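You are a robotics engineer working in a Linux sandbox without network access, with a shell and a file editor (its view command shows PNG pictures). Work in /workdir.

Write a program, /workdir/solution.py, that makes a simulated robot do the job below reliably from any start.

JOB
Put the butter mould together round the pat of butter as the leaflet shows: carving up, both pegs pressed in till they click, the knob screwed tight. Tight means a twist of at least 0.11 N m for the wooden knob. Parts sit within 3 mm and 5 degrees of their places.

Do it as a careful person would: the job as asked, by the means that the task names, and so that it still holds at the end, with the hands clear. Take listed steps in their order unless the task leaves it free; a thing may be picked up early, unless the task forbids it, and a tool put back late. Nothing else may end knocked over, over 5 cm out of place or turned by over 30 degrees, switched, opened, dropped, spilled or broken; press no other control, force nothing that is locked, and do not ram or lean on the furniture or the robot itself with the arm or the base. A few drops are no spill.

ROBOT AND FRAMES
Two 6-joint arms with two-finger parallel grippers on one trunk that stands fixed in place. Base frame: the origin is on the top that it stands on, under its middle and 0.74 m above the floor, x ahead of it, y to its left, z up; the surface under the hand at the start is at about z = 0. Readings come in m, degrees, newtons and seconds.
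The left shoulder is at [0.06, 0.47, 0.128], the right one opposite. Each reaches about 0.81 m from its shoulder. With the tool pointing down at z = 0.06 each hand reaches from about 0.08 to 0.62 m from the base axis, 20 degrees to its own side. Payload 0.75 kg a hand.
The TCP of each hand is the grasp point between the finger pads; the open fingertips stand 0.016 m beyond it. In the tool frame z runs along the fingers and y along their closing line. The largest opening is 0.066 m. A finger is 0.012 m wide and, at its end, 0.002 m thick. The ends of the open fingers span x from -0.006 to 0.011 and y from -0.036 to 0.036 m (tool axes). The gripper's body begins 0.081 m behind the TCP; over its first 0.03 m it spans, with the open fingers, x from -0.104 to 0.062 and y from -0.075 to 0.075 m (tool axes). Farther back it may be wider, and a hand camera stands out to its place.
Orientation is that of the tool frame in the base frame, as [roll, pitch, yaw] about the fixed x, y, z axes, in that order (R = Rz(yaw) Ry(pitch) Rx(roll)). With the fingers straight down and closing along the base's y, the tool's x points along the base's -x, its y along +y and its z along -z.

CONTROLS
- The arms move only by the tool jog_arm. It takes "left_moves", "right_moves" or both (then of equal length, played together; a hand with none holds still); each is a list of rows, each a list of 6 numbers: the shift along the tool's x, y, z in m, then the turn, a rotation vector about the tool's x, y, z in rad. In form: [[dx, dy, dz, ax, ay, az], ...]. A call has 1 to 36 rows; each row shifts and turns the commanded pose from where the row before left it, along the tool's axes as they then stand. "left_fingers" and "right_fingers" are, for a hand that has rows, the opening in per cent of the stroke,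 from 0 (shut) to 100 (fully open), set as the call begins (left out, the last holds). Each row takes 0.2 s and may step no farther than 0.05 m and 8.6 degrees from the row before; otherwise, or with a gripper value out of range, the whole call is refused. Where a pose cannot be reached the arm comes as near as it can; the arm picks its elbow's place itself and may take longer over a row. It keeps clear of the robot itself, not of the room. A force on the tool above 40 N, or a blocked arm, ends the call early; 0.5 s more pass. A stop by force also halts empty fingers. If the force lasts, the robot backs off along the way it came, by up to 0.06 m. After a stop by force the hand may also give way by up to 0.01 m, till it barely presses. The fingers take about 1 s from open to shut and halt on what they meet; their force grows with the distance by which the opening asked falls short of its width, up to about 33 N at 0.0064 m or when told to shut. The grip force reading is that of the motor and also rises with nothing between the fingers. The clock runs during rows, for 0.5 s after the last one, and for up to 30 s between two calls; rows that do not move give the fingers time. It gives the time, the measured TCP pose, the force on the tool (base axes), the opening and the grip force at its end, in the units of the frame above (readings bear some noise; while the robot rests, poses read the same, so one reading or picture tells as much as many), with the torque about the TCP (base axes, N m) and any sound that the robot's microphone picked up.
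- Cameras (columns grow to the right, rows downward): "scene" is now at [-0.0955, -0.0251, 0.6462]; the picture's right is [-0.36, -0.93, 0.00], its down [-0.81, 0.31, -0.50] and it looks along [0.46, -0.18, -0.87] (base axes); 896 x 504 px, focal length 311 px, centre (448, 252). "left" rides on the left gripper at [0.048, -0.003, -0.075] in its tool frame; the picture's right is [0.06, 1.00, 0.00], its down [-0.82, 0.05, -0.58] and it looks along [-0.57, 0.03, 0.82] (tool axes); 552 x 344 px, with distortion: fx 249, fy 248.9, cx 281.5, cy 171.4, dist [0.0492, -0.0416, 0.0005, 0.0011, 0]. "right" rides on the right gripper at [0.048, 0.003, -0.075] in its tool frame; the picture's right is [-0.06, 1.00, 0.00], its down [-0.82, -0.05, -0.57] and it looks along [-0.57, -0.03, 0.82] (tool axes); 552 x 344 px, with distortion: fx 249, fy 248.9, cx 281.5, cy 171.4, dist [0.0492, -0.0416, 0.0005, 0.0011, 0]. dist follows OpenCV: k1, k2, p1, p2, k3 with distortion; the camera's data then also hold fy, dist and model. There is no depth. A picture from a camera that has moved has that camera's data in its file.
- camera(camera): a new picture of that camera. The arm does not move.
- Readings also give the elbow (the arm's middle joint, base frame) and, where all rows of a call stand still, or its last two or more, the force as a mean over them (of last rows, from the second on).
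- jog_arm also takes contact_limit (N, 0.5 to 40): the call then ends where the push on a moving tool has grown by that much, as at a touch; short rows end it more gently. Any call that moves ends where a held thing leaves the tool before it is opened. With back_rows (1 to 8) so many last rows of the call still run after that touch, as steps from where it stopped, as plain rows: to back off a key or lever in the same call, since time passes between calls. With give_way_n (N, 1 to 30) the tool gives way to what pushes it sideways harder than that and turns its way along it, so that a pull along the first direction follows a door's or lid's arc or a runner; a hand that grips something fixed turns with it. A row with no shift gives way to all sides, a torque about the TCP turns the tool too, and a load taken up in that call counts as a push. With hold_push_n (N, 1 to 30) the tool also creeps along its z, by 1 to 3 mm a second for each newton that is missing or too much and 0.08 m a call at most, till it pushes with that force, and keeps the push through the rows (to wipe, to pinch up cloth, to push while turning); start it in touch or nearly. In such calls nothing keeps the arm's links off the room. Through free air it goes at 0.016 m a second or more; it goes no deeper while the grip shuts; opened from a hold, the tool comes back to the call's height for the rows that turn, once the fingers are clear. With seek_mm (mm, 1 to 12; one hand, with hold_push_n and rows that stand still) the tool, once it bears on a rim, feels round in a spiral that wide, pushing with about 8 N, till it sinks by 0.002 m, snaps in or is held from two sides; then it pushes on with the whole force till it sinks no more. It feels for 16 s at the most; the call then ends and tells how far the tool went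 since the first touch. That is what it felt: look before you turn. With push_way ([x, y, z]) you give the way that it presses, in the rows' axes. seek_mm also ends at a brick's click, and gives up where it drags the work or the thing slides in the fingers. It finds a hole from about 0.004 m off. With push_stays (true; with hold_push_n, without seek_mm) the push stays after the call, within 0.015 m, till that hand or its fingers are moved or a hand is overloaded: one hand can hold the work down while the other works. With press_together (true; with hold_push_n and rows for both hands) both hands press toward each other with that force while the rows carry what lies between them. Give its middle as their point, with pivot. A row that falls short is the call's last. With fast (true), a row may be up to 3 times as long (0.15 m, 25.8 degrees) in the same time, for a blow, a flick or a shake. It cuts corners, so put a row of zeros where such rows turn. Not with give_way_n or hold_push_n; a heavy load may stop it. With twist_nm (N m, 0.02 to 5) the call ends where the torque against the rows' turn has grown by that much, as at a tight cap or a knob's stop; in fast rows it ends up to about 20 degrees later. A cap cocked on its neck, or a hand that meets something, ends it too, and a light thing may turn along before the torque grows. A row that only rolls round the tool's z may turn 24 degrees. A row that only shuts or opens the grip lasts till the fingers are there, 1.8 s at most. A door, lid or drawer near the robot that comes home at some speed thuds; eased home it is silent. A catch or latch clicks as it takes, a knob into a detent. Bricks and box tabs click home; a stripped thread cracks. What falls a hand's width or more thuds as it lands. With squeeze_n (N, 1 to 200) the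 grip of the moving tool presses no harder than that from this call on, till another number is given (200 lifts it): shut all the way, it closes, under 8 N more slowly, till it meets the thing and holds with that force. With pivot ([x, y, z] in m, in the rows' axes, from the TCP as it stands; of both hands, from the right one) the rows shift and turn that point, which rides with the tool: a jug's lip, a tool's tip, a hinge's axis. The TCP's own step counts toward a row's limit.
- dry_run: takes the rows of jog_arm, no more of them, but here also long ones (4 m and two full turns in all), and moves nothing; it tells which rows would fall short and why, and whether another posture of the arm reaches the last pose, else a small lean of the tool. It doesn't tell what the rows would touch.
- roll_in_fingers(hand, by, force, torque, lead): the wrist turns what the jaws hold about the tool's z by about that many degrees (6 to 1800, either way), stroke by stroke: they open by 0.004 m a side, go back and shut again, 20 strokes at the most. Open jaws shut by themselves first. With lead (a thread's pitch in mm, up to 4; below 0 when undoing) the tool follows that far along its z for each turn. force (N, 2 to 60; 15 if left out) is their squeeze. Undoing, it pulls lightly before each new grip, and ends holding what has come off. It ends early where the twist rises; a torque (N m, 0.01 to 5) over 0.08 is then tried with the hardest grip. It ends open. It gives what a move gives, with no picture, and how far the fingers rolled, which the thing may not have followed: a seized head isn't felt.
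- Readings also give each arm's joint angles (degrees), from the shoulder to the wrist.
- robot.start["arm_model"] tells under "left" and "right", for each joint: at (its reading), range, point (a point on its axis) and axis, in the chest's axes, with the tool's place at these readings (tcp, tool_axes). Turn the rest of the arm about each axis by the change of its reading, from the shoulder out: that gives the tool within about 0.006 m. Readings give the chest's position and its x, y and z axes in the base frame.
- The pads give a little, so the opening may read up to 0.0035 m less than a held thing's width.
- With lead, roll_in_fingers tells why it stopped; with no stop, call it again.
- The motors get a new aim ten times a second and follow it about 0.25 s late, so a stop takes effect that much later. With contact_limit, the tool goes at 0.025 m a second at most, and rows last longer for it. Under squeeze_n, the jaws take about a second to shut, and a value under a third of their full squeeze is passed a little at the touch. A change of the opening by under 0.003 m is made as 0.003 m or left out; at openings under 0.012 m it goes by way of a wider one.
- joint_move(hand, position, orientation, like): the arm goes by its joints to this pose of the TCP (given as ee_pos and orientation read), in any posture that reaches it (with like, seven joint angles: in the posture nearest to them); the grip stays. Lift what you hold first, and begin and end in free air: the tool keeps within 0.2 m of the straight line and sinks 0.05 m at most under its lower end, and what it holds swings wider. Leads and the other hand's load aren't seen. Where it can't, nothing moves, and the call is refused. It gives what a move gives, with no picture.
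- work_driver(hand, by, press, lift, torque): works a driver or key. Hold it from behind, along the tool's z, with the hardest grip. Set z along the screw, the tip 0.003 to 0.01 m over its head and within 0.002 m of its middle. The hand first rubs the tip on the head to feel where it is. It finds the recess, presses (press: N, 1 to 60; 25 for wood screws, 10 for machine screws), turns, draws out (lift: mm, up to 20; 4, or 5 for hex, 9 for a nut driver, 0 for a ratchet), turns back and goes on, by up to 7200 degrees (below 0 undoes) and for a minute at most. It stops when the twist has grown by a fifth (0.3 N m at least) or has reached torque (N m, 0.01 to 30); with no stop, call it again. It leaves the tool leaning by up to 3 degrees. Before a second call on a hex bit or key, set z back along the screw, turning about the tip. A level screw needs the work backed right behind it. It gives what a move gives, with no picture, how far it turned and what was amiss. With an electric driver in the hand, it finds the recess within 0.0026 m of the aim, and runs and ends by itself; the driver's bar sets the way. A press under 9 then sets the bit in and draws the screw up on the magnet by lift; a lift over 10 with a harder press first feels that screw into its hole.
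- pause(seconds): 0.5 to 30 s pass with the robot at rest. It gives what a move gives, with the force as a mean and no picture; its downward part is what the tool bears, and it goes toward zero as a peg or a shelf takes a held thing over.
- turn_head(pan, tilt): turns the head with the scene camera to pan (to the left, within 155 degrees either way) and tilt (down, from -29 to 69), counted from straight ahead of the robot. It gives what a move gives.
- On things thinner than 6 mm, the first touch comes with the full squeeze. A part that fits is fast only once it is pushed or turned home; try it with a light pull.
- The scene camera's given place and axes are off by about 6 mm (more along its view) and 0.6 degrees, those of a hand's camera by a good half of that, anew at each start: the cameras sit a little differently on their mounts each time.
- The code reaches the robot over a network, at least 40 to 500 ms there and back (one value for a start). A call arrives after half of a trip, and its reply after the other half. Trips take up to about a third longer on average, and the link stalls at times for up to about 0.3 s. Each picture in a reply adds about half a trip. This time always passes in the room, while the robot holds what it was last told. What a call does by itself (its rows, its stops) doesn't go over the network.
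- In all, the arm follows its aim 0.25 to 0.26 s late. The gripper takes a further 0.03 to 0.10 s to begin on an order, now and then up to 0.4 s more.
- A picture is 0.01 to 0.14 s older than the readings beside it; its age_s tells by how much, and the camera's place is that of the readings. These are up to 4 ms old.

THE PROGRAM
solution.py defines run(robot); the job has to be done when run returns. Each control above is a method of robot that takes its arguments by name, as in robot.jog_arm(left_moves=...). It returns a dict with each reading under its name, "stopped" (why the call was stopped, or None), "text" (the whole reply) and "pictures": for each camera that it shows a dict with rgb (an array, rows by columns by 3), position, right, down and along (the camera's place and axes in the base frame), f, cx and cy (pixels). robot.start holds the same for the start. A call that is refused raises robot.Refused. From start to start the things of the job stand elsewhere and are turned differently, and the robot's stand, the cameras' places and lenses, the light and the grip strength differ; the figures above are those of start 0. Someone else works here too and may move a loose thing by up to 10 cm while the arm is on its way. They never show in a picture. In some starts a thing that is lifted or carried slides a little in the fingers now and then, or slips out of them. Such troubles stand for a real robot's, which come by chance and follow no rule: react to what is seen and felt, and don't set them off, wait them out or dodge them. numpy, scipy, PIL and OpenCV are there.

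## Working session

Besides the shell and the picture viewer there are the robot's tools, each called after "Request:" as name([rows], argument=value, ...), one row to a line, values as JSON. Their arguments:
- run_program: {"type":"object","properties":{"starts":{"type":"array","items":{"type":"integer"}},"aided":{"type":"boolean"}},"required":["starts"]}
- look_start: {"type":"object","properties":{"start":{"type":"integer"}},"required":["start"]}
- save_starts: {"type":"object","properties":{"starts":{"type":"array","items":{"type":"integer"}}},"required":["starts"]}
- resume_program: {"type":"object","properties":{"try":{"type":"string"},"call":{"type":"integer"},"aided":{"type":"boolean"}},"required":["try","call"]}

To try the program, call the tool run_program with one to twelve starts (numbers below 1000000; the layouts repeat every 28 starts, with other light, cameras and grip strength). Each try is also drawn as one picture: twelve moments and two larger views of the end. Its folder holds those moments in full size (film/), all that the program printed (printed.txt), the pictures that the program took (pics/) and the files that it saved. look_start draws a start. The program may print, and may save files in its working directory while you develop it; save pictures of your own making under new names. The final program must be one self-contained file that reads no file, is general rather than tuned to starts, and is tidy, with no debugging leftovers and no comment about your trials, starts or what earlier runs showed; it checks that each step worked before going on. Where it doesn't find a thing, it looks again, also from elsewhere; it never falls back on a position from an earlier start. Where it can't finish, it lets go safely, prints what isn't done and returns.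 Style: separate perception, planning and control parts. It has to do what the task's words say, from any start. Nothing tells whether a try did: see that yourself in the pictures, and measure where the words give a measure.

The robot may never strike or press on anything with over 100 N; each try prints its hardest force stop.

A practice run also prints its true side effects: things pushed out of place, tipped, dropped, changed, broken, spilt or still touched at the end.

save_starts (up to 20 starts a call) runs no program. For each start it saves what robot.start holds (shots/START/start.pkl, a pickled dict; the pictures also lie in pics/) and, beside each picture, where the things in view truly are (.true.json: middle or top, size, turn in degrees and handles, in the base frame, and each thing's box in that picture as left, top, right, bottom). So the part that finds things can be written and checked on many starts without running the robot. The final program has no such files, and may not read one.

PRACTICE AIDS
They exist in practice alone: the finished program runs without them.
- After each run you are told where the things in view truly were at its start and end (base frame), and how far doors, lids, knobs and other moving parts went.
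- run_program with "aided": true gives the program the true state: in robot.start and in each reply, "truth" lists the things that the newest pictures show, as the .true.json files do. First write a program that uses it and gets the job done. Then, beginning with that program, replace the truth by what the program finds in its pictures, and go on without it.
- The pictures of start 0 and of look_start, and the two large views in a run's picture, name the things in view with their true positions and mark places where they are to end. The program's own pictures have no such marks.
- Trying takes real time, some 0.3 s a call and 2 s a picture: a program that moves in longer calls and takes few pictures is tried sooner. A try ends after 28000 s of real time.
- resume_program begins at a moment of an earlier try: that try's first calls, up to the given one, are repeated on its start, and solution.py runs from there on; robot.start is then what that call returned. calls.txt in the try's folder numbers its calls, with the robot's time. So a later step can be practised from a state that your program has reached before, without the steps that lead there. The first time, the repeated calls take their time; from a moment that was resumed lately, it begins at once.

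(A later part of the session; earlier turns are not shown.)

```bash
cd /workdir; wc -l src/*; cat src/a_geometry.py
```

```text
  168 src/a_geometry.py
  204 src/b_models.py
  301 src/c_perception.py
  114 src/d_world.py
  266 src/e_planning.py
 1053 total
"""Assembles the butter mould with two arms, as its leaflet shows.

The file has five parts: geometry, the models of the things, perception,
planning, and control. Poses are 4 x 4 matrices in the base frame, in metres.
"""
import functools
import itertools

import cv2
import numpy as np
from scipy.optimize import least_squares, linprog
from scipy.spatial import cKDTree
from scipy.spatial.transform import Rotation

# ======================================================================
# Geometry
# ======================================================================

MM = 1e-3
DEG = np.pi / 180
EYE = np.eye(3)
X, Y, Z = EYE


class Trouble(Exception):
    """A step that did not work out."""


def turn(vector):
    return Rotation.from_rotvec(vector).as_matrix()


def turn_vector(rotation):
    return Rotation.from_matrix(rotation).as_rotvec()


def frame(rotation=EYE, position=(0, 0, 0)):
    pose = np.eye(4)
    pose[:3, :3], pose[:3, 3] = rotation, position
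    return pose


def at(x, y, z, yaw=0):
    """A level pose, from millimetres and degrees."""
    return frame(turn(Z * yaw * DEG), np.array([x, y, z]) * MM)


def inverse(pose):
    return frame(pose[:3, :3].T, -pose[:3, :3].T @ pose[:3, 3])


def carry(pose, points):
    """Points of a frame as its parent sees them; poses may come in a stack."""
    return points @ np.swapaxes(pose[..., :3, :3], -1, -2) + pose[..., None, :3, 3]


def nudged(pose, change):
    """The pose shifted and turned about its own origin, along its parent's axes."""
    return frame(turn(change[3:]) @ pose[:3, :3], pose[:3, 3] + change[:3])


def shifted(pose, shift):
    return frame(pose[:3, :3], pose[:3, 3] + shift)


def difference(pose, other):
    """The change by which `nudged` takes `other` to `pose`."""
    return np.r_[pose[:3, 3] - other[:3, 3], turn_vector(pose[:3, :3] @ other[:3, :3].T)]


def apart(pose, other):
    change = difference(pose, other)
    return np.linalg.norm(change[:3]), np.linalg.norm(change[3:])


def unit(vectors):
    return vectors / (np.linalg.norm(vectors, axis=-1, keepdims=True) + 1e-12)


def span(reach, step):
    count = int(round(reach / step))
    return np.arange(-count, count + 1) * step


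def spread(shift, tilt):
    """Six standard deviations from millimetres and degrees, one or three of each."""
    return np.r_[np.broadcast_to(shift, 3) * MM, np.broadcast_to(tilt, 3) * DEG]


def box(x0, x1, y0, y1, z0, z1):
    """Lower and upper corner of a box, from millimetres."""
    return np.sort(np.array([[x0, y0, z0], [x1, y1, z1]], float), axis=0) * MM


def box_distance(points, boxes):
    """Signed distance from each point to the nearest of the boxes."""
    excess = np.abs(points[..., None, :] - boxes.mean(1)) - (boxes[:, 1] - boxes[:, 0]) / 2
    outside = np.sqrt((np.maximum(excess, 0) ** 2).sum(-1))
    return (outside + np.minimum(excess.max(-1), 0)).min(-1)


def box_points(bounds, step):
    """Points that cover the faces of a box."""
    axes = [np.linspace(low, high, 1 + int(np.ceil((high - low) / step))) for low, high in bounds.T]
    points = np.array(list(itertools.product(*axes)))
    return points[(np.isclose(points, bounds[0]) | np.isclose(points, bounds[1])).any(1)]


def behind(points, eye, boxes):
    """Which points the boxes hide from the eye."""
    ray = eye - points
    ray[np.abs(ray) < 1e-12] = 1e-12
    first = (boxes[:, 0] + 0.05 * MM - points[:, None]) / ray[:, None]
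    second = (boxes[:, 1] - 0.05 * MM - points[:, None]) / ray[:, None]
    enter, leave = np.minimum(first, second).max(2), np.maximum(first, second).min(2)
    return ((leave > np.maximum(enter, 0)) & (enter < 1)).any(1)


class Kinematics:
    """One arm's chain of six joints; the angles carry the right arm's signs."""

    UPPER_ARM = np.array([0.05955, 0, 0.3])
    FOREARM, HAND = 0.3, 0.1998
    BEND = np.arctan2(UPPER_ARM[0], UPPER_ARM[2])
    LOW = np.array([-100, -100, 22, -150, 8, -170]) * DEG
    HIGH = np.array([100, 68, 170, 150, 123, 170]) * DEG

    def __init__(self, shoulder):
        self.shoulder = np.array(shoulder, float)

    @staticmethod
    def about_z(angle):
        c, s = np.cos(angle), np.sin(angle)
        return np.array([[c, -s, 0], [s, c, 0], [0, 0, 1]])

    @staticmethod
    def about_y(angle):
        c, s = np.cos(angle), np.sin(angle)
        return np.array([[c, 0, s], [0, 1, 0], [-s, 0, c]])

    def chain(self, q):
        """The elbow's place, the wrist's place and the tool's pose."""
        upper = self.about_z(q[0]) @ self.about_y(q[1])
        fore = upper @ self.about_y(q[2])
        tool = fore @ self.about_z(q[3]) @ self.about_y(q[4]) @ self.about_z(q[5])
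        elbow = self.shoulder + upper @ self.UPPER_ARM
        wrist = elbow + fore[:, 2] * self.FOREARM
        return elbow, wrist, frame(tool, wrist + tool[:, 2] * self.HAND)

    def forward(self, q):
        return self.chain(q)[2]

    def solve(self, pose):
        """Joint angles for the pose, elbow up; the arm is straight where it is out of reach."""
        wrist = pose[:3, 3] - pose[:3, 2] * self.HAND - self.shoulder
        upper, fore = np.linalg.norm(self.UPPER_ARM), self.FOREARM
        bend = np.arccos(np.clip((wrist @ wrist - upper ** 2 - fore ** 2) / (2 * upper * fore), -1, 1))
        waist = np.arctan2(wrist[1], wrist[0])
        shoulder = (np.arctan2(np.hypot(wrist[0], wrist[1]), wrist[2]) - self.BEND
                    - np.arctan2(fore * np.sin(bend), upper + fore * np.cos(bend)))
        elbow = bend + self.BEND
        rest = (self.about_z(waist) @ self.about_y(shoulder + elbow)).T @ pose[:3, :3]
        return np.array([waist, shoulder, elbow, np.arctan2(rest[1, 2], rest[0, 2]),
                         np.arccos(np.clip(rest[2, 2], -1, 1)), np.arctan2(rest[2, 1], -rest[2, 0])])

    def within_limits(self, q):
        return bool(np.all(q > self.LOW) and np.all(q < self.HIGH))
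```

```bash
cd /workdir; cat src/b_models.py
```

```text
# ======================================================================
# Models of the things (millimetres; a part's origin is the middle of its top)
# ======================================================================


class Solid:
    """Boxes that hide what lies behind them and are in the way."""

    def __init__(self, boxes):
        self.boxes = np.array(boxes)
        self.bounds = np.array([self.boxes[:, 0].min(0), self.boxes[:, 1].max(0)])


class Shape(Solid):
    """A solid of boxes less boxes, or a turned profile, with the edges that pictures show."""

    def __init__(self, add=(), cut=(), circles=(), lines=(), profile=None, rounding=0):
        self.rounding = rounding * MM
        self.profile = None if profile is None else np.array(profile, float) * MM
        segments = [np.array(line, float) * MM for line in lines]
        circles = [np.array(circle, float) * MM for circle in circles]
        if profile is None:
            boxes, edges = self.carve(add, cut)
            segments += [edge - np.sign(edge - boxes[0].mean(0)) * self.rounding for edge in edges]
        else:
            pairs = zip(profile, profile[1:])
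            boxes = [box(-r, r, -r, r, z0, z1) for (r0, z0), (r1, z1) in pairs for r in [0.42 * (r0 + r1)]]
            circles += [np.array([0, 0, z, r]) for r, z in self.profile]
        pieces = [self.along_line(*segment) for segment in segments]
        pieces += [self.along_circle(*circle) for circle in circles]
        self.points, self.tangents, self.edge = self.joined(pieces)
        super().__init__(boxes)
        self.skin = np.concatenate([box_points(b, 8 * MM) for b in self.boxes])
        self.core = np.concatenate([0.6 * box_points(b, 12 * MM) + 0.4 * b.mean(0) for b in self.boxes])

    @staticmethod
    def carve(add, cut):
        """Boxes that fill the solid, and its edges."""
        corners = np.array(list(add) + list(cut))
        grid = [np.unique(corners[:, :, axis].round(7)) for axis in range(3)]
        middles = np.stack(np.meshgrid(*[(g[1:] + g[:-1]) / 2 for g in grid], indexing="ij"), -1)
        full = np.zeros(middles.shape[:3], bool)
        for boxes, value in ((add, True), (cut, False)):
            for low, high in boxes:
                full[np.all((middles > low) & (middles < high), -1)] = value
        edges = []
        for axis in range(3):
            i, j = [other for other in range(3) if other != axis]
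            cells = np.pad(full, 1).astype(int).transpose(i, j, axis)
            sharp = (cells[1:, 1:] + cells[:-1, 1:] + cells[1:, :-1] + cells[:-1, :-1]) % 2
            for a, b in zip(*np.nonzero(sharp.any(2))):
                for ends in np.nonzero(np.diff(sharp[a, b]))[0].reshape(-1, 2):
                    edge = np.zeros((2, 3))
                    edge[:, i], edge[:, j], edge[:, axis] = grid[i][a], grid[j][b], grid[axis][ends]
                    edges.append(edge)
        boxes, left = [], full.copy()
        while left.any():
            low = np.array(np.unravel_index(np.argmax(left), left.shape))
            high = low + 1
            for axis, step in enumerate(np.eye(3, dtype=int)):
                while high[axis] < full.shape[axis] and full[tuple(map(slice, low, high + step))].all():
                    high = high + step
                while low[axis] > 0 and full[tuple(map(slice, low - step, high))].all():
                    low = low - step
            left[tuple(map(slice, low, high))] = False
            boxes.append([[grid[axis][corner[axis]] for axis in range(3)] for corner in (low, high)])
        return np.array(boxes), edges

    @staticmethod
    def along_line(start, end):
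        length = np.linalg.norm(end - start)
        count = int(np.clip(length / (1.5 * MM), 1, 45))
        margin = min(0.5, 0.7 * MM / length)
        share = margin + (1 - 2 * margin) * (np.arange(count) + 0.5) / count
        return start + (end - start) * share[:, None], np.tile(unit(end - start), (count, 1))

    @staticmethod
    def along_circle(x, y, z, radius):
        angle = np.linspace(0, 2 * np.pi, int(np.clip(radius * 4 / MM, 12, 40)), endpoint=False)
        cos, sin, zero = np.cos(angle), np.sin(angle), 0 * angle
        return [x, y, z] + radius * np.c_[cos, sin, zero], np.c_[-sin, cos, zero]

    @staticmethod
    def joined(pieces):
        edge = np.concatenate([[k] * len(points) for k, (points, _) in enumerate(pieces)])
        return np.concatenate([p for p, _ in pieces]), np.concatenate([t for _, t in pieces]), edge

    def outline(self, eye):
        """The edge points that the shape itself leaves in sight, their tangents and edge numbers."""
        points, tangents, edge = self.points, self.tangents, self.edge
        if self.profile is not None:
            points, tangents, edge, seen = self.turned_outline(eye)
        elif self.rounding:
            outward = np.sign(points - self.bounds.mean(0)) * (1 - np.abs(tangents))
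            normal = unit(np.cross(tangents, eye - points))
            normal *= np.sign((normal * outward).sum(1))[:, None]
            points, seen = points + normal * self.rounding, (normal * outward > -1e-6).all(1)
        else:
            seen = ~behind(points, eye, self.boxes)
        return points[seen], tangents[seen], edge[seen]

    def turned_outline(self, eye):
        points, tangents, edge = self.points, self.tangents, self.edge
        bearing, distance = np.arctan2(eye[1], eye[0]), np.hypot(eye[0], eye[1]) + 1e-9
        for (r0, z0), (r1, z1) in zip(self.profile, self.profile[1:]):
            cos = (r0 + (r1 - r0) / (z1 - z0 - 1e-9) * (eye[2] - z0)) / distance
            for angle in bearing + np.arccos(cos) * np.array([1, -1]) if abs(cos) < 1 else ():
                out = np.array([np.cos(angle), np.sin(angle), 0])
                more, along = self.along_line(out * r0 + Z * z0, out * r1 + Z * z1)
                points, tangents = np.r_[points, more], np.r_[tangents, along]
                edge = np.r_[edge, [edge[-1] + 1] * len(more)]
        steps = np.geomspace(0.5 * MM, 0.11, 40)[:, None, None]
        probe = points + unit(eye - points) * steps
        radius = np.interp(-probe[..., 2], -self.profile[:, 1], self.profile[:, 0], left=0, right=0)
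        return points, tangents, edge, ~(np.hypot(probe[..., 0], probe[..., 1]) < radius - 0.03 * MM).any(0)


def both_ends(*boxes):
    return [b for one in boxes for b in (one, np.sort(one * [-1, 1, 1], axis=0))]


def both_sides(*boxes):
    return [b for one in boxes for b in (one, np.sort(one * [1, -1, 1], axis=0))]


BOARD_TOP = 12 * MM
SHAPES = {
    "base": Shape([box(-105, 105, -60, 60, -20, 0)],
                  [box(-49.9, 49.9, -29.9, 29.9, -3, 1)] + both_sides(box(-30.4, 30.4, 31.6, 40.4, -12, 1)),
                  circles=[(73, 0, 0, 4.3), (-73, 0, 0, 4.3)]),
    "block": Shape([box(-49.5, 49.5, -29.5, 29.5, -12, 0)], circles=[(0, 0, 0, 5.2)],
                   lines=[[(-41, y, 0), (41, y, 0)] for y in (-24.2, -23.5, 23.5, 24.2)]
                   + [[(x, -20, 0), (x, 20, 0)] for x in (-44.8, -44.1, 44.1, 44.8)]),
    "butter": Shape([box(-47, 47, -27, 27, -40, 0)], rounding=4.2),
    "side": Shape([box(-90, 90, -6, 6, -62, 0), box(-30, 30, -4, 4, -73, -62)],
                  both_ends(box(49.6, 58.6, 1, 7, -63, 1), box(64.6, 81.5, -7, 7, -8, 1))),
    "end": Shape([box(-4, 4, -34.5, 34.5, -62, 0)]),
    "yoke": Shape([box(-8, 8, -53, 53, -34, 0)], [box(-9, 9, -43, 43, -35, -14)], circles=[(0, 0, 0, 4.6)]),
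    "peg": Shape(profile=[(5, 0), (9, -4), (9, -15.5), (4, -20), (4, -96.5)]),
    "plate": Shape([box(-49, 49, -29, 29, -12, 0)]),
    "knob": Shape(profile=[(12, 0), (16, -5), (15.1, -17.7), (10.2, -23), (9.8, -32)]),
    "board": Shape([box(-155, 155, -420, 420, -12, 0), box(23, 127, -280, -190, 0, 14),
                    box(-127, -43, -223, -147, 0, 16), box(69, 101, -50, 50, 0, 34.5)]),
}

# What else stands about: the leaning leaflet (in the work board's frame), the camera's pole and the arms' feet.
LEAFLET = Solid([box(0, 20, -235, 235, 0, 300)]), at(165, 272, -12) @ frame(turn(Y * 28 * DEG))
STANDS = Solid([box(-50, 65, -55, 55, 0, 30), box(-60, 40, -35, 35, 0, 200), box(-90, 15, -35, 35, 0, 400)]
               + both_sides(box(-150, 110, 365, 575, 0, 22), box(0, 170, 420, 530, 0, 22),
                            box(-20, 140, 392, 548, 0, 170))), np.eye(4)

# Log red over green, log blue over green and log green, each against the work board's.
RED_WOOD, PALE_WOOD, DARK_WOOD = (1.35, -1.16, -0.3), (0.69, -0.69, 1.1), (1.1, -0.7, -1.4)
COLOURS = {"base": RED_WOOD, "plate": RED_WOOD, "butter": (0.52, -1.44, 1.5), "yoke": DARK_WOOD,
           "knob": DARK_WOOD, "block": PALE_WOOD, "side": PALE_WOOD, "end": PALE_WOOD, "peg": PALE_WOOD}

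# Where the racks hold their parts, in the work board's frame.
RACKED = {"side": [at(43, -235, 76, -90), at(107, -235, 76, -90)],
          "end": [at(-85, -161, 62, -90), at(-85, -209, 62, -90)],
          "peg": [at(85, 28, 96.5), at(85, -28, 96.5)]}

# Where the parts belong, in the base's frame, and the turns that leave each part as it is.
SEATS = {"block": [at(0, 0, 9)], "butter": [at(0, 0, 49)], "side": [at(0, -36, 62), at(0, 36, 62, 180)],
         "end": [at(54.1, 0, 62), at(-54.1, 0, 62)], "yoke": [at(73, 0, 68), at(-73, 0, 68)],
         "peg": [at(73, 0, 87.5), at(-73, 0, 87.5)], "plate": [at(0, 0, 61)], "knob": [at(0, 0, 93)]}
ROUND = [at(0, 0, 0, yaw) for yaw in range(0, 360, 20)]
ALIKE = {kind: {"side": ROUND[:1], "peg": ROUND, "knob": ROUND}.get(kind, ROUND[::9]) for kind in SEATS}

# The ways in which a loose part may lie.
ON_X_FACE, ON_Y_FACE = turn(Y * 90 * DEG), turn(X * 90 * DEG)
LYING = {"yoke": [EYE, ON_X_FACE], "side": [ON_Y_FACE, ON_Y_FACE.T], "end": [ON_X_FACE], "peg": [ON_X_FACE]}

# The edges of a finger that its camera sees, from the finger's inner face.
FINGER_TIP, FINGER_HEEL = np.array([9.13, 0.23, 17.19]) * MM, np.array([-0.82, -0.25, 15.99]) * MM
FINGER_INNER, FINGER_OUTER = np.array([-21.35, 5.53, -40]) * MM, np.array([15.18, 15.58, -15]) * MM


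def on_finger(points, side, opening):
    return points * [1, side, 1] + Y * side * opening / 2


def finger_shape(opening):
    lines = [(FINGER_TIP, FINGER_HEEL), (FINGER_HEEL, FINGER_INNER), (FINGER_TIP, FINGER_OUTER)]
    return Shape([box(-1, 1, -1, 1, -301, -300)],
                 lines=[on_finger(np.array(line), side, opening) / MM for line in lines for side in (1, -1)])


@functools.lru_cache(None)
def hand_model(opening):
    """The hand as a shape, and points on it with the room that each of them needs."""
    levels = np.array([17, 14, 10, 5, 0, -8, -18, -30, -42, -56, -74.0])
    back = np.interp(-levels, [-17, 42, 56, 74], [-1, -33, -33, -22])
    front = np.interp(-levels, [-17, 42, 56, 74], [9.5, 26, 26, 22])
    inner = opening / MM / 2 + np.interp(-levels, [-10, 42], [0, 4])
    outer = opening / MM / 2 + np.interp(-levels, [-17, 42], [2, 29])
    finger = np.array([(x, side * y, z) for z, x0, x1, y0, y1 in zip(levels, back, front, inner, outer)
                       for x in np.linspace(x0, x1, 5) for y in (y0, y1) for side in (1, -1)]) * MM
    body = [box(-28, 28, -76, 76, -106, -74), box(35, 63, -13, 13, -88, -62),
            box(-110, -28, -23, 23, -137, -82), box(-35, 35, -38, 38, -225, -106)]
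    points = np.concatenate([finger] + [box_points(b, 14 * MM) for b in body])
    slabs = both_sides(*[box(back[k + 1], front[k + 1], inner[k], outer[k + 1], levels[k + 1], levels[k])
                         for k in range(len(levels) - 1)])
    return Solid(np.array(slabs + body)), points, np.interp(-points[:, 2], [-0.005, 0.07], [0, 0.007])
```

```bash
cd /workdir; cat src/c_perception.py
```

```text
# ======================================================================
# Perception
# ======================================================================


class Picture:
    """A camera's picture together with the camera's pose."""

    def __init__(self, data):
        self.rgb = np.asarray(data["rgb"])
        self.focal = np.array([data["f"], data.get("fy") or data["f"]])
        self.centre = np.array([data["cx"], data["cy"]])
        self.distortion = np.zeros(5) if data.get("dist") is None else np.array(data["dist"], float)
        left, _, right = np.linalg.svd(np.array([data["right"], data["down"], data["along"]]).T)
        self.pose = frame(left @ right, data["position"])
        self.light = cv2.GaussianBlur((self.rgb.astype(np.float32) / 255) ** 2.2, (0, 0), 0.6)
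        self.clear = np.zeros(self.rgb.shape[:2], np.uint8)
        self.clear[3:-3, 3:-3] = 1
        self.fields = {}

    def pixels(self, points):
        local = (points - self.pose[:3, 3]) @ self.pose[:3, :3]
        depth = np.maximum(local[..., 2], MM)
        x, y = local[..., 0] / depth, local[..., 1] / depth
        r2 = np.minimum(x * x + y * y, 2.2)
        k1, k2, p1, p2, k3 = self.distortion
        gain = 1 + r2 * (k1 + r2 * (k2 + r2 * k3))
        return np.stack([x * gain + 2 * p1 * x * y + p2 * (r2 + 2 * x * x),
                         y * gain + p1 * (r2 + 2 * y * y) + 2 * p2 * x * y], -1) * self.focal + self.centre

    @staticmethod
    def sample(image, pixels, how=cv2.INTER_LINEAR):
        flat = np.clip(pixels, -9, 9999).reshape(-1, 1, 2).astype(np.float32)
        rows = [cv2.remap(image, flat[k:k + 32000], None, how) for k in range(0, len(flat), 32000)]
        values = np.concatenate(rows) if rows else np.zeros((0,) + image.shape[2:])
        return values.reshape(pixels.shape[:-1] + image.shape[2:])

    def shows(self, pixels):
        return self.sample(self.clear, pixels, cv2.INTER_NEAREST) > 0

    def mask_fingers(self, tool, opening):
        share = np.linspace(0, 1, 8)[:, None]
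        outer = FINGER_TIP + (FINGER_OUTER - FINGER_TIP) * share
        inner = FINGER_HEEL + (FINGER_INNER - FINGER_HEEL) * 1.15 * share
        rim = np.r_[inner[::-1], outer, FINGER_OUTER + Y * 0.07 * share]
        hidden = np.zeros_like(self.clear)
        for side in (1, -1):
            polygon = self.pixels(carry(tool, on_finger(rim, side, opening)))
            polygon = np.r_[polygon, [[polygon[-1, 0], 2 * len(hidden)]]]
            cv2.fillPoly(hidden, [polygon.round().astype(np.int32)], 1)
        self.clear &= 1 - cv2.dilate(hidden, np.ones((7, 7), np.uint8))

    def edge_field(self, blur):
        """Each pixel's edge direction as a doubled angle, shorter where the edge is faint."""
        if blur not in self.fields:
            smooth = cv2.GaussianBlur(self.rgb.astype(np.float32), (0, 0), blur)
            gx, gy = cv2.Sobel(smooth, cv2.CV_32F, 1, 0) / 8, cv2.Sobel(smooth, cv2.CV_32F, 0, 1) / 8
            xx, xy, yy = (gx * gx).sum(2), (gx * gy).sum(2), (gy * gy).sum(2)
            field = np.dstack([xx - yy, 2 * xy]) / (xx + yy + 30 / blur ** 2)[..., None]
            self.fields[blur] = cv2.GaussianBlur(field * self.clear[..., None], (0, 0), 0.6 * blur)
        return self.fields[blur]

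    def find_edges(self, pixels, normals, reach):
        """How far along its normal each pixel's edge lies, and how sure that is (0 to 1)."""
        offsets = span(reach + 1, 0.5)
        along = normals[:, None, None, ::-1] * [-1, 1] * np.array([-1.2, 0, 1.2])[:, None]
        line = pixels[:, None] + offsets[:, None] * normals[:, None]
        light = np.maximum(self.sample(self.light, line[:, :, None] + along, cv2.INTER_CUBIC).mean(2), 0)
        slope = np.linalg.norm(light[:, 2:] - light[:, :-2], axis=2)
        shade = 255 * light ** (1 / 2.2)
        contrast = np.linalg.norm(shade[:, 3:-1] - shade[:, 1:-3], axis=2)
        before, middle, after = slope[:, :-2], slope[:, 1:-1], slope[:, 2:]
        contrast *= (middle >= before) & (middle > after) & self.shows(line[:, 2:-2])
        offsets = offsets[2:-2]
        best = np.arange(len(pixels)), np.argmax(np.sqrt(contrast) * np.exp(-(offsets / reach) ** 2), 1)
        curve = np.minimum(before[best] - 2 * middle[best] + after[best], -1e-9)
        fine = 0.5 * np.clip(0.5 * (before[best] - after[best]) / curve, -1, 1)
        return offsets[best[1]] + fine, np.clip((contrast[best] - 3) / 8, 0, 1)

    def silhouette(self, shape, pose):
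        covered = np.zeros_like(self.clear)
        for bounds in shape.boxes:
            corners = self.pixels(carry(pose, box_points(bounds, 1))).clip(-2000, 3000)
            cv2.fillConvexPoly(covered, cv2.convexHull(corners.round().astype(np.int32)), 1)
        return covered

    def projected_edges(self, pose, points, tangents):
        """Pixels and unit normals of edge points; poses may come in a stack."""
        pixels = self.pixels(carry(pose, points))
        along = unit(self.pixels(carry(pose, points + 0.1 * MM * tangents)) - pixels)
        return pixels, along[..., ::-1] * [-1, 1]


def edges_in_sight(picture, shape, pose, others=(), gap=0.0):
    """The shape's edge points and tangents that the picture should show.

    With `gap`, edges that run closer to each other than so many pixels are left out.
    """
    eye = picture.pose[:3, 3]
    points, tangents, edge = shape.outline(carry(inverse(pose), eye[None])[0])
    placed = carry(pose, points)
    pixels, normals = picture.projected_edges(pose, points, tangents)
    keep = picture.shows(pixels) & (np.abs((unit(placed - eye) * (tangents @ pose[:3, :3].T)).sum(1)) < 0.97)
    for other, other_pose in others:
        back = inverse(other_pose)
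        keep[keep] = ~behind(carry(back, placed[keep]), carry(back, eye[None])[0], other.boxes)
    points, tangents, edge, pixels, normals = (a[keep] for a in (points, tangents, edge, pixels, normals))
    keep = np.ones(len(points), bool)
    if gap and len(points):
        a, b = cKDTree(pixels).query_pairs(gap + 3, output_type="ndarray").T
        across = np.abs(((pixels[a] - pixels[b]) * normals[a]).sum(1))
        close = (edge[a] != edge[b]) & (np.abs((normals[a] * normals[b]).sum(1)) > 0.9)
        close &= (across < gap) & (across > 0.3)
        keep[a[close]] = keep[b[close]] = False
    return points[keep], tangents[keep]


def thinned(arrays, most):
    pick = np.linspace(0, len(arrays[0]) - 1, min(most, len(arrays[0]))).astype(int)
    return [array[pick] for array in arrays]


def edge_agreement(picture, points, tangents, poses, blur):
    """For each pose, how well the picture's edges run along the given ones (-1 to 1)."""
    scores = []
    for first in range(0, len(poses), 1000):
        pixels, normals = picture.projected_edges(poses[first:first + 1000], points, tangents)
        field = picture.sample(picture.edge_field(blur), pixels)
        nx, ny = normals[..., 0], normals[..., 1]
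        scores.append((field[..., 0] * (nx * nx - ny * ny) + 2 * field[..., 1] * nx * ny).mean(1))
    return np.concatenate(scores)


def pose_grid(pose, shifts, turns=((0, 0, 0),)):
    """The pose under every combination of the shifts (three lists) and the turns."""
    shifts = np.array(list(itertools.product(*shifts)))
    poses = np.tile(pose, (len(turns), len(shifts), 1, 1))
    poses[..., :3, :3] = (turn(np.array(turns, float)) @ pose[:3, :3])[:, None]
    poses[..., :3, 3] += shifts
    return poses.reshape(-1, 4, 4)


class Fit:
    """A pose that fits a picture, the share of its edges found there, and its covariance."""

    def __init__(self, pose, quality=0.0, count=0, covariance=None):
        self.pose, self.quality, self.count, self.covariance = pose, quality, count, covariance


def fit_edges(picture, shape, pose, sigma, others=(), axes=EYE, expected=None, reaches=(5, 3, 2, 1.5)):
    """Moves the pose till the shape's edges lie on the picture's.

    `sigma` tells how far, along and about `axes`, the pose may lie from `expected`.
    """
    expected = pose if expected is None else expected
    whiten = np.kron(np.eye(2), axes.T) / sigma[:, None]
    for reach in reaches:
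        points, tangents = edges_in_sight(picture, shape, pose, others, gap=2.2 if reach <= 3 else 0)
        if len(points) < 12:
            return Fit(pose)
        pixels, normals = picture.projected_edges(pose, points, tangents)
        offset, sure = picture.find_edges(pixels, normals, reach)
        targets = pixels + normals * offset[:, None]
        for _ in range(4):
            trials = np.array([pose] + [nudged(pose, 1e-6 * step) for step in np.eye(6)])
            misses = ((picture.pixels(carry(trials, points)) - targets) * normals).sum(-1)
            miss, slope = misses[0], (misses[1:] - misses[0]).T / 1e-6
            weight = sure / (1 + (miss / (0.2 * reach)) ** 2) / (0.4 * reach) ** 2
            information = slope.T @ (slope * weight[:, None]) + whiten.T @ whiten
            pull = slope.T @ (weight * miss) + whiten.T @ whiten @ difference(pose, expected)
            pose = nudged(pose, -np.linalg.solve(information, pull))
    quality = np.mean(sure * np.exp(-0.5 * (miss / 0.6) ** 2))
    return Fit(pose, quality, len(points), np.linalg.inv(information))


def best_fit(picture, shape, poses, sigma, others=(), axes=EYE, blur=1.5, tries=3):
    """Fits the shape, beginning from the most promising of the poses."""
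    points, tangents = thinned(edges_in_sight(picture, shape, poses[len(poses) // 2], others), 160)
    best = Fit(poses[len(poses) // 2])
    if len(points) < 12:
        return best
    scores = edge_agreement(picture, points, tangents, poses, blur)
    probes = picture.pixels(carry(poses, thinned([points], 5)[0]))
    for _ in range(tries):
        top = np.argmax(scores)
        fit = fit_edges(picture, shape, poses[top], sigma, others, axes)
        best = max(best, fit, key=lambda f: f.quality)
        scores[np.linalg.norm(probes - probes[top], axis=-1).mean(1) < 3 * blur] = -1
        if best.quality > 0.8 or scores.max() < 0:
            break
    return best


def ground_height(points, board):
    local = carry(inverse(board), points)
    return BOARD_TOP * np.all(np.abs(local[..., :2]) < SHAPES["board"].bounds[1, :2], -1)


def laid(shape, lying, yaw, spot):
    """The level pose of a shape that lies in a given way with its middle over a spot."""
    corners = shape.bounds @ lying.T
    return frame(turn(Z * yaw), spot) @ frame(lying, -np.r_[corners.mean(0)[:2], corners[:, 2].min()])


def resting(shape, pose, board):
    """The pose in which the shape comes to rest there: flat, or leaning on the board's edge."""
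    middle = carry(pose, shape.bounds.mean(0)[None])[0]
    points = carry(pose, shape.skin)
    points = points[points[:, 2] < middle[2]]
    arm = points - middle
    lift, roll, pitch = linprog([1, 0, 0], -np.c_[np.ones(len(arm)), arm[:, 1], -arm[:, 0]],
                                points[:, 2] - ground_height(points, board),
                                bounds=[(None, None), (-0.3, 0.3), (-0.3, 0.3)]).x
    tilt = turn([roll, pitch, 0])
    return frame(tilt @ pose[:3, :3], middle + Z * lift + tilt @ (pose[:3, 3] - middle))


def rests_near(shape, pose, board):
    """The resting poses that a slightly wrong idea of the board's edge leaves open."""
    found = []
    for shift in [(0, 0, 0), *itertools.product((0.012, -0.012), (0.012, -0.012), [0])]:
        rest = resting(shape, pose, shifted(board, shift))
        new = all(apart(rest, other)[0] > 4 * MM or apart(rest, other)[1] > 4 * DEG for other in found)
        if new and apart(rest, pose)[1] < 0.29:
            found.append(rest)
    return found or [pose]


class Survey:
    """Finds the work board and the loose parts in a picture of the scene camera."""

    def __init__(self, picture):
        self.picture = picture
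        logs = np.log(picture.light + 0.002)
        patch = np.array(list(itertools.product(span(0.1, 0.005) + 0.35, span(0.3, 0.005), [BOARD_TOP])))
        seen = picture.sample(logs, picture.pixels(patch))
        blue = seen[:, 2] - seen[:, 0]
        logs -= np.median(seen[blue >= np.percentile(blue, 70)], 0)
        self.tones = np.dstack([logs[..., 0] - logs[..., 1], logs[..., 2] - logs[..., 1], logs[..., 1]])

    def likeness(self, kind, others):
        """How much each pixel that shows none of the other things has the colour of this kind of part."""
        likeness = np.exp(-0.5 * (((self.tones - COLOURS[kind]) / [0.2, 0.22, 0.8]) ** 2).sum(2))
        for shape, pose in others:
            if shape is not SHAPES["board"]:
                likeness *= 1 - self.picture.silhouette(shape, pose)
        return likeness.astype(np.float32)

    def board(self):
        poses = pose_grid(at(350, 0, 12), (span(0.1, 0.005), span(0.2, 0.005), [0]),
                          Z * span(6 * DEG, 1 * DEG)[:, None])
        return best_fit(self.picture, SHAPES["board"], poses, spread([20, 20, 10], [1, 1, 5]))

    def merit(self, shape, pose, likeness, others):
        """Rewards edges and colour where the pose has them, and punishes the colour round about."""
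        edges = edges_in_sight(self.picture, shape, pose, others)
        if len(edges[0]) < 12:
            return 0
        inside = self.picture.silhouette(shape, pose)
        around = cv2.dilate(inside, np.ones((15, 15))) - cv2.dilate(inside, np.ones((3, 3)))
        colour = ((likeness * inside).sum() - (likeness ** 2 * around).sum()) / inside.sum()
        return edge_agreement(self.picture, *edges, pose[None], 0.8)[0] + colour

    def candidates(self, shape, lying, board, likeness):
        """The likeliest level poses of a part that lies in a given way, by colour and edges."""
        picture, found = self.picture, []
        places = np.array(list(itertools.product(span(0.3, 0.005) + 0.35, span(0.6, 0.005), [0])))
        places[:, 2] = ground_height(places, board)
        density = picture.sample(cv2.GaussianBlur(likeness, (0, 0), 5),
                                 picture.pixels(places + 0.7 * Z * np.ptp((shape.bounds @ lying.T)[:, 2])))
        spots = places[density > 0.3 * density.max()]
        tiles = np.unique(np.floor(spots[:, :2] / 0.12), axis=0, return_inverse=True)[1].ravel()
        round_part = shape.profile is not None and lying is EYE
        yaws = [0] if round_part else np.arange(0, 180 if lying is EYE else 360, 6)
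        for tile, yaw in itertools.product(np.unique(tiles), yaws):
            poses = np.tile(laid(shape, lying, yaw * DEG, np.zeros(3)), (np.sum(tiles == tile), 1, 1))
            poses[:, :3, 3] += spots[tiles == tile]
            edges = thinned(edges_in_sight(picture, shape, poses[len(poses) // 2]), 70)
            if len(edges[0]) > 12:
                inside = picture.pixels(carry(poses, thinned([shape.core], 30)[0]))
                scores = edge_agreement(picture, *edges, poses, 1.2) + 0.7 * picture.sample(likeness, inside).mean(1)
                found += [(scores[k], poses[k]) for k in np.argsort(-scores)[:2]]
        chosen = []
        for _, pose in sorted(found, key=lambda item: -item[0])[:100]:
            if all(apart(pose, other)[0] > 0.008 or apart(pose, other)[1] > 10 * DEG for other in chosen):
                chosen.append(pose)
        return chosen[:6]

    def find(self, kind, board, others):
        """The best fit of a kind of part anywhere but in the places of the other things."""
        shape, best = SHAPES[kind], Fit(None)
        likeness = self.likeness(kind, others)
        for lying in LYING.get(kind, [EYE]):
            for pose in self.candidates(shape, lying, board, likeness):
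                for rest in rests_near(shape, pose, board):
                    fitted = fit_edges(self.picture, shape, rest, spread([10, 10, 1], [1, 1, 8]), others,
                                       reaches=(4, 3, 2, 1.5)).pose
                    fit = Fit(fitted, self.merit(shape, fitted, likeness, others))
                    best = max(best, fit, key=lambda f: f.quality)
        return best
```

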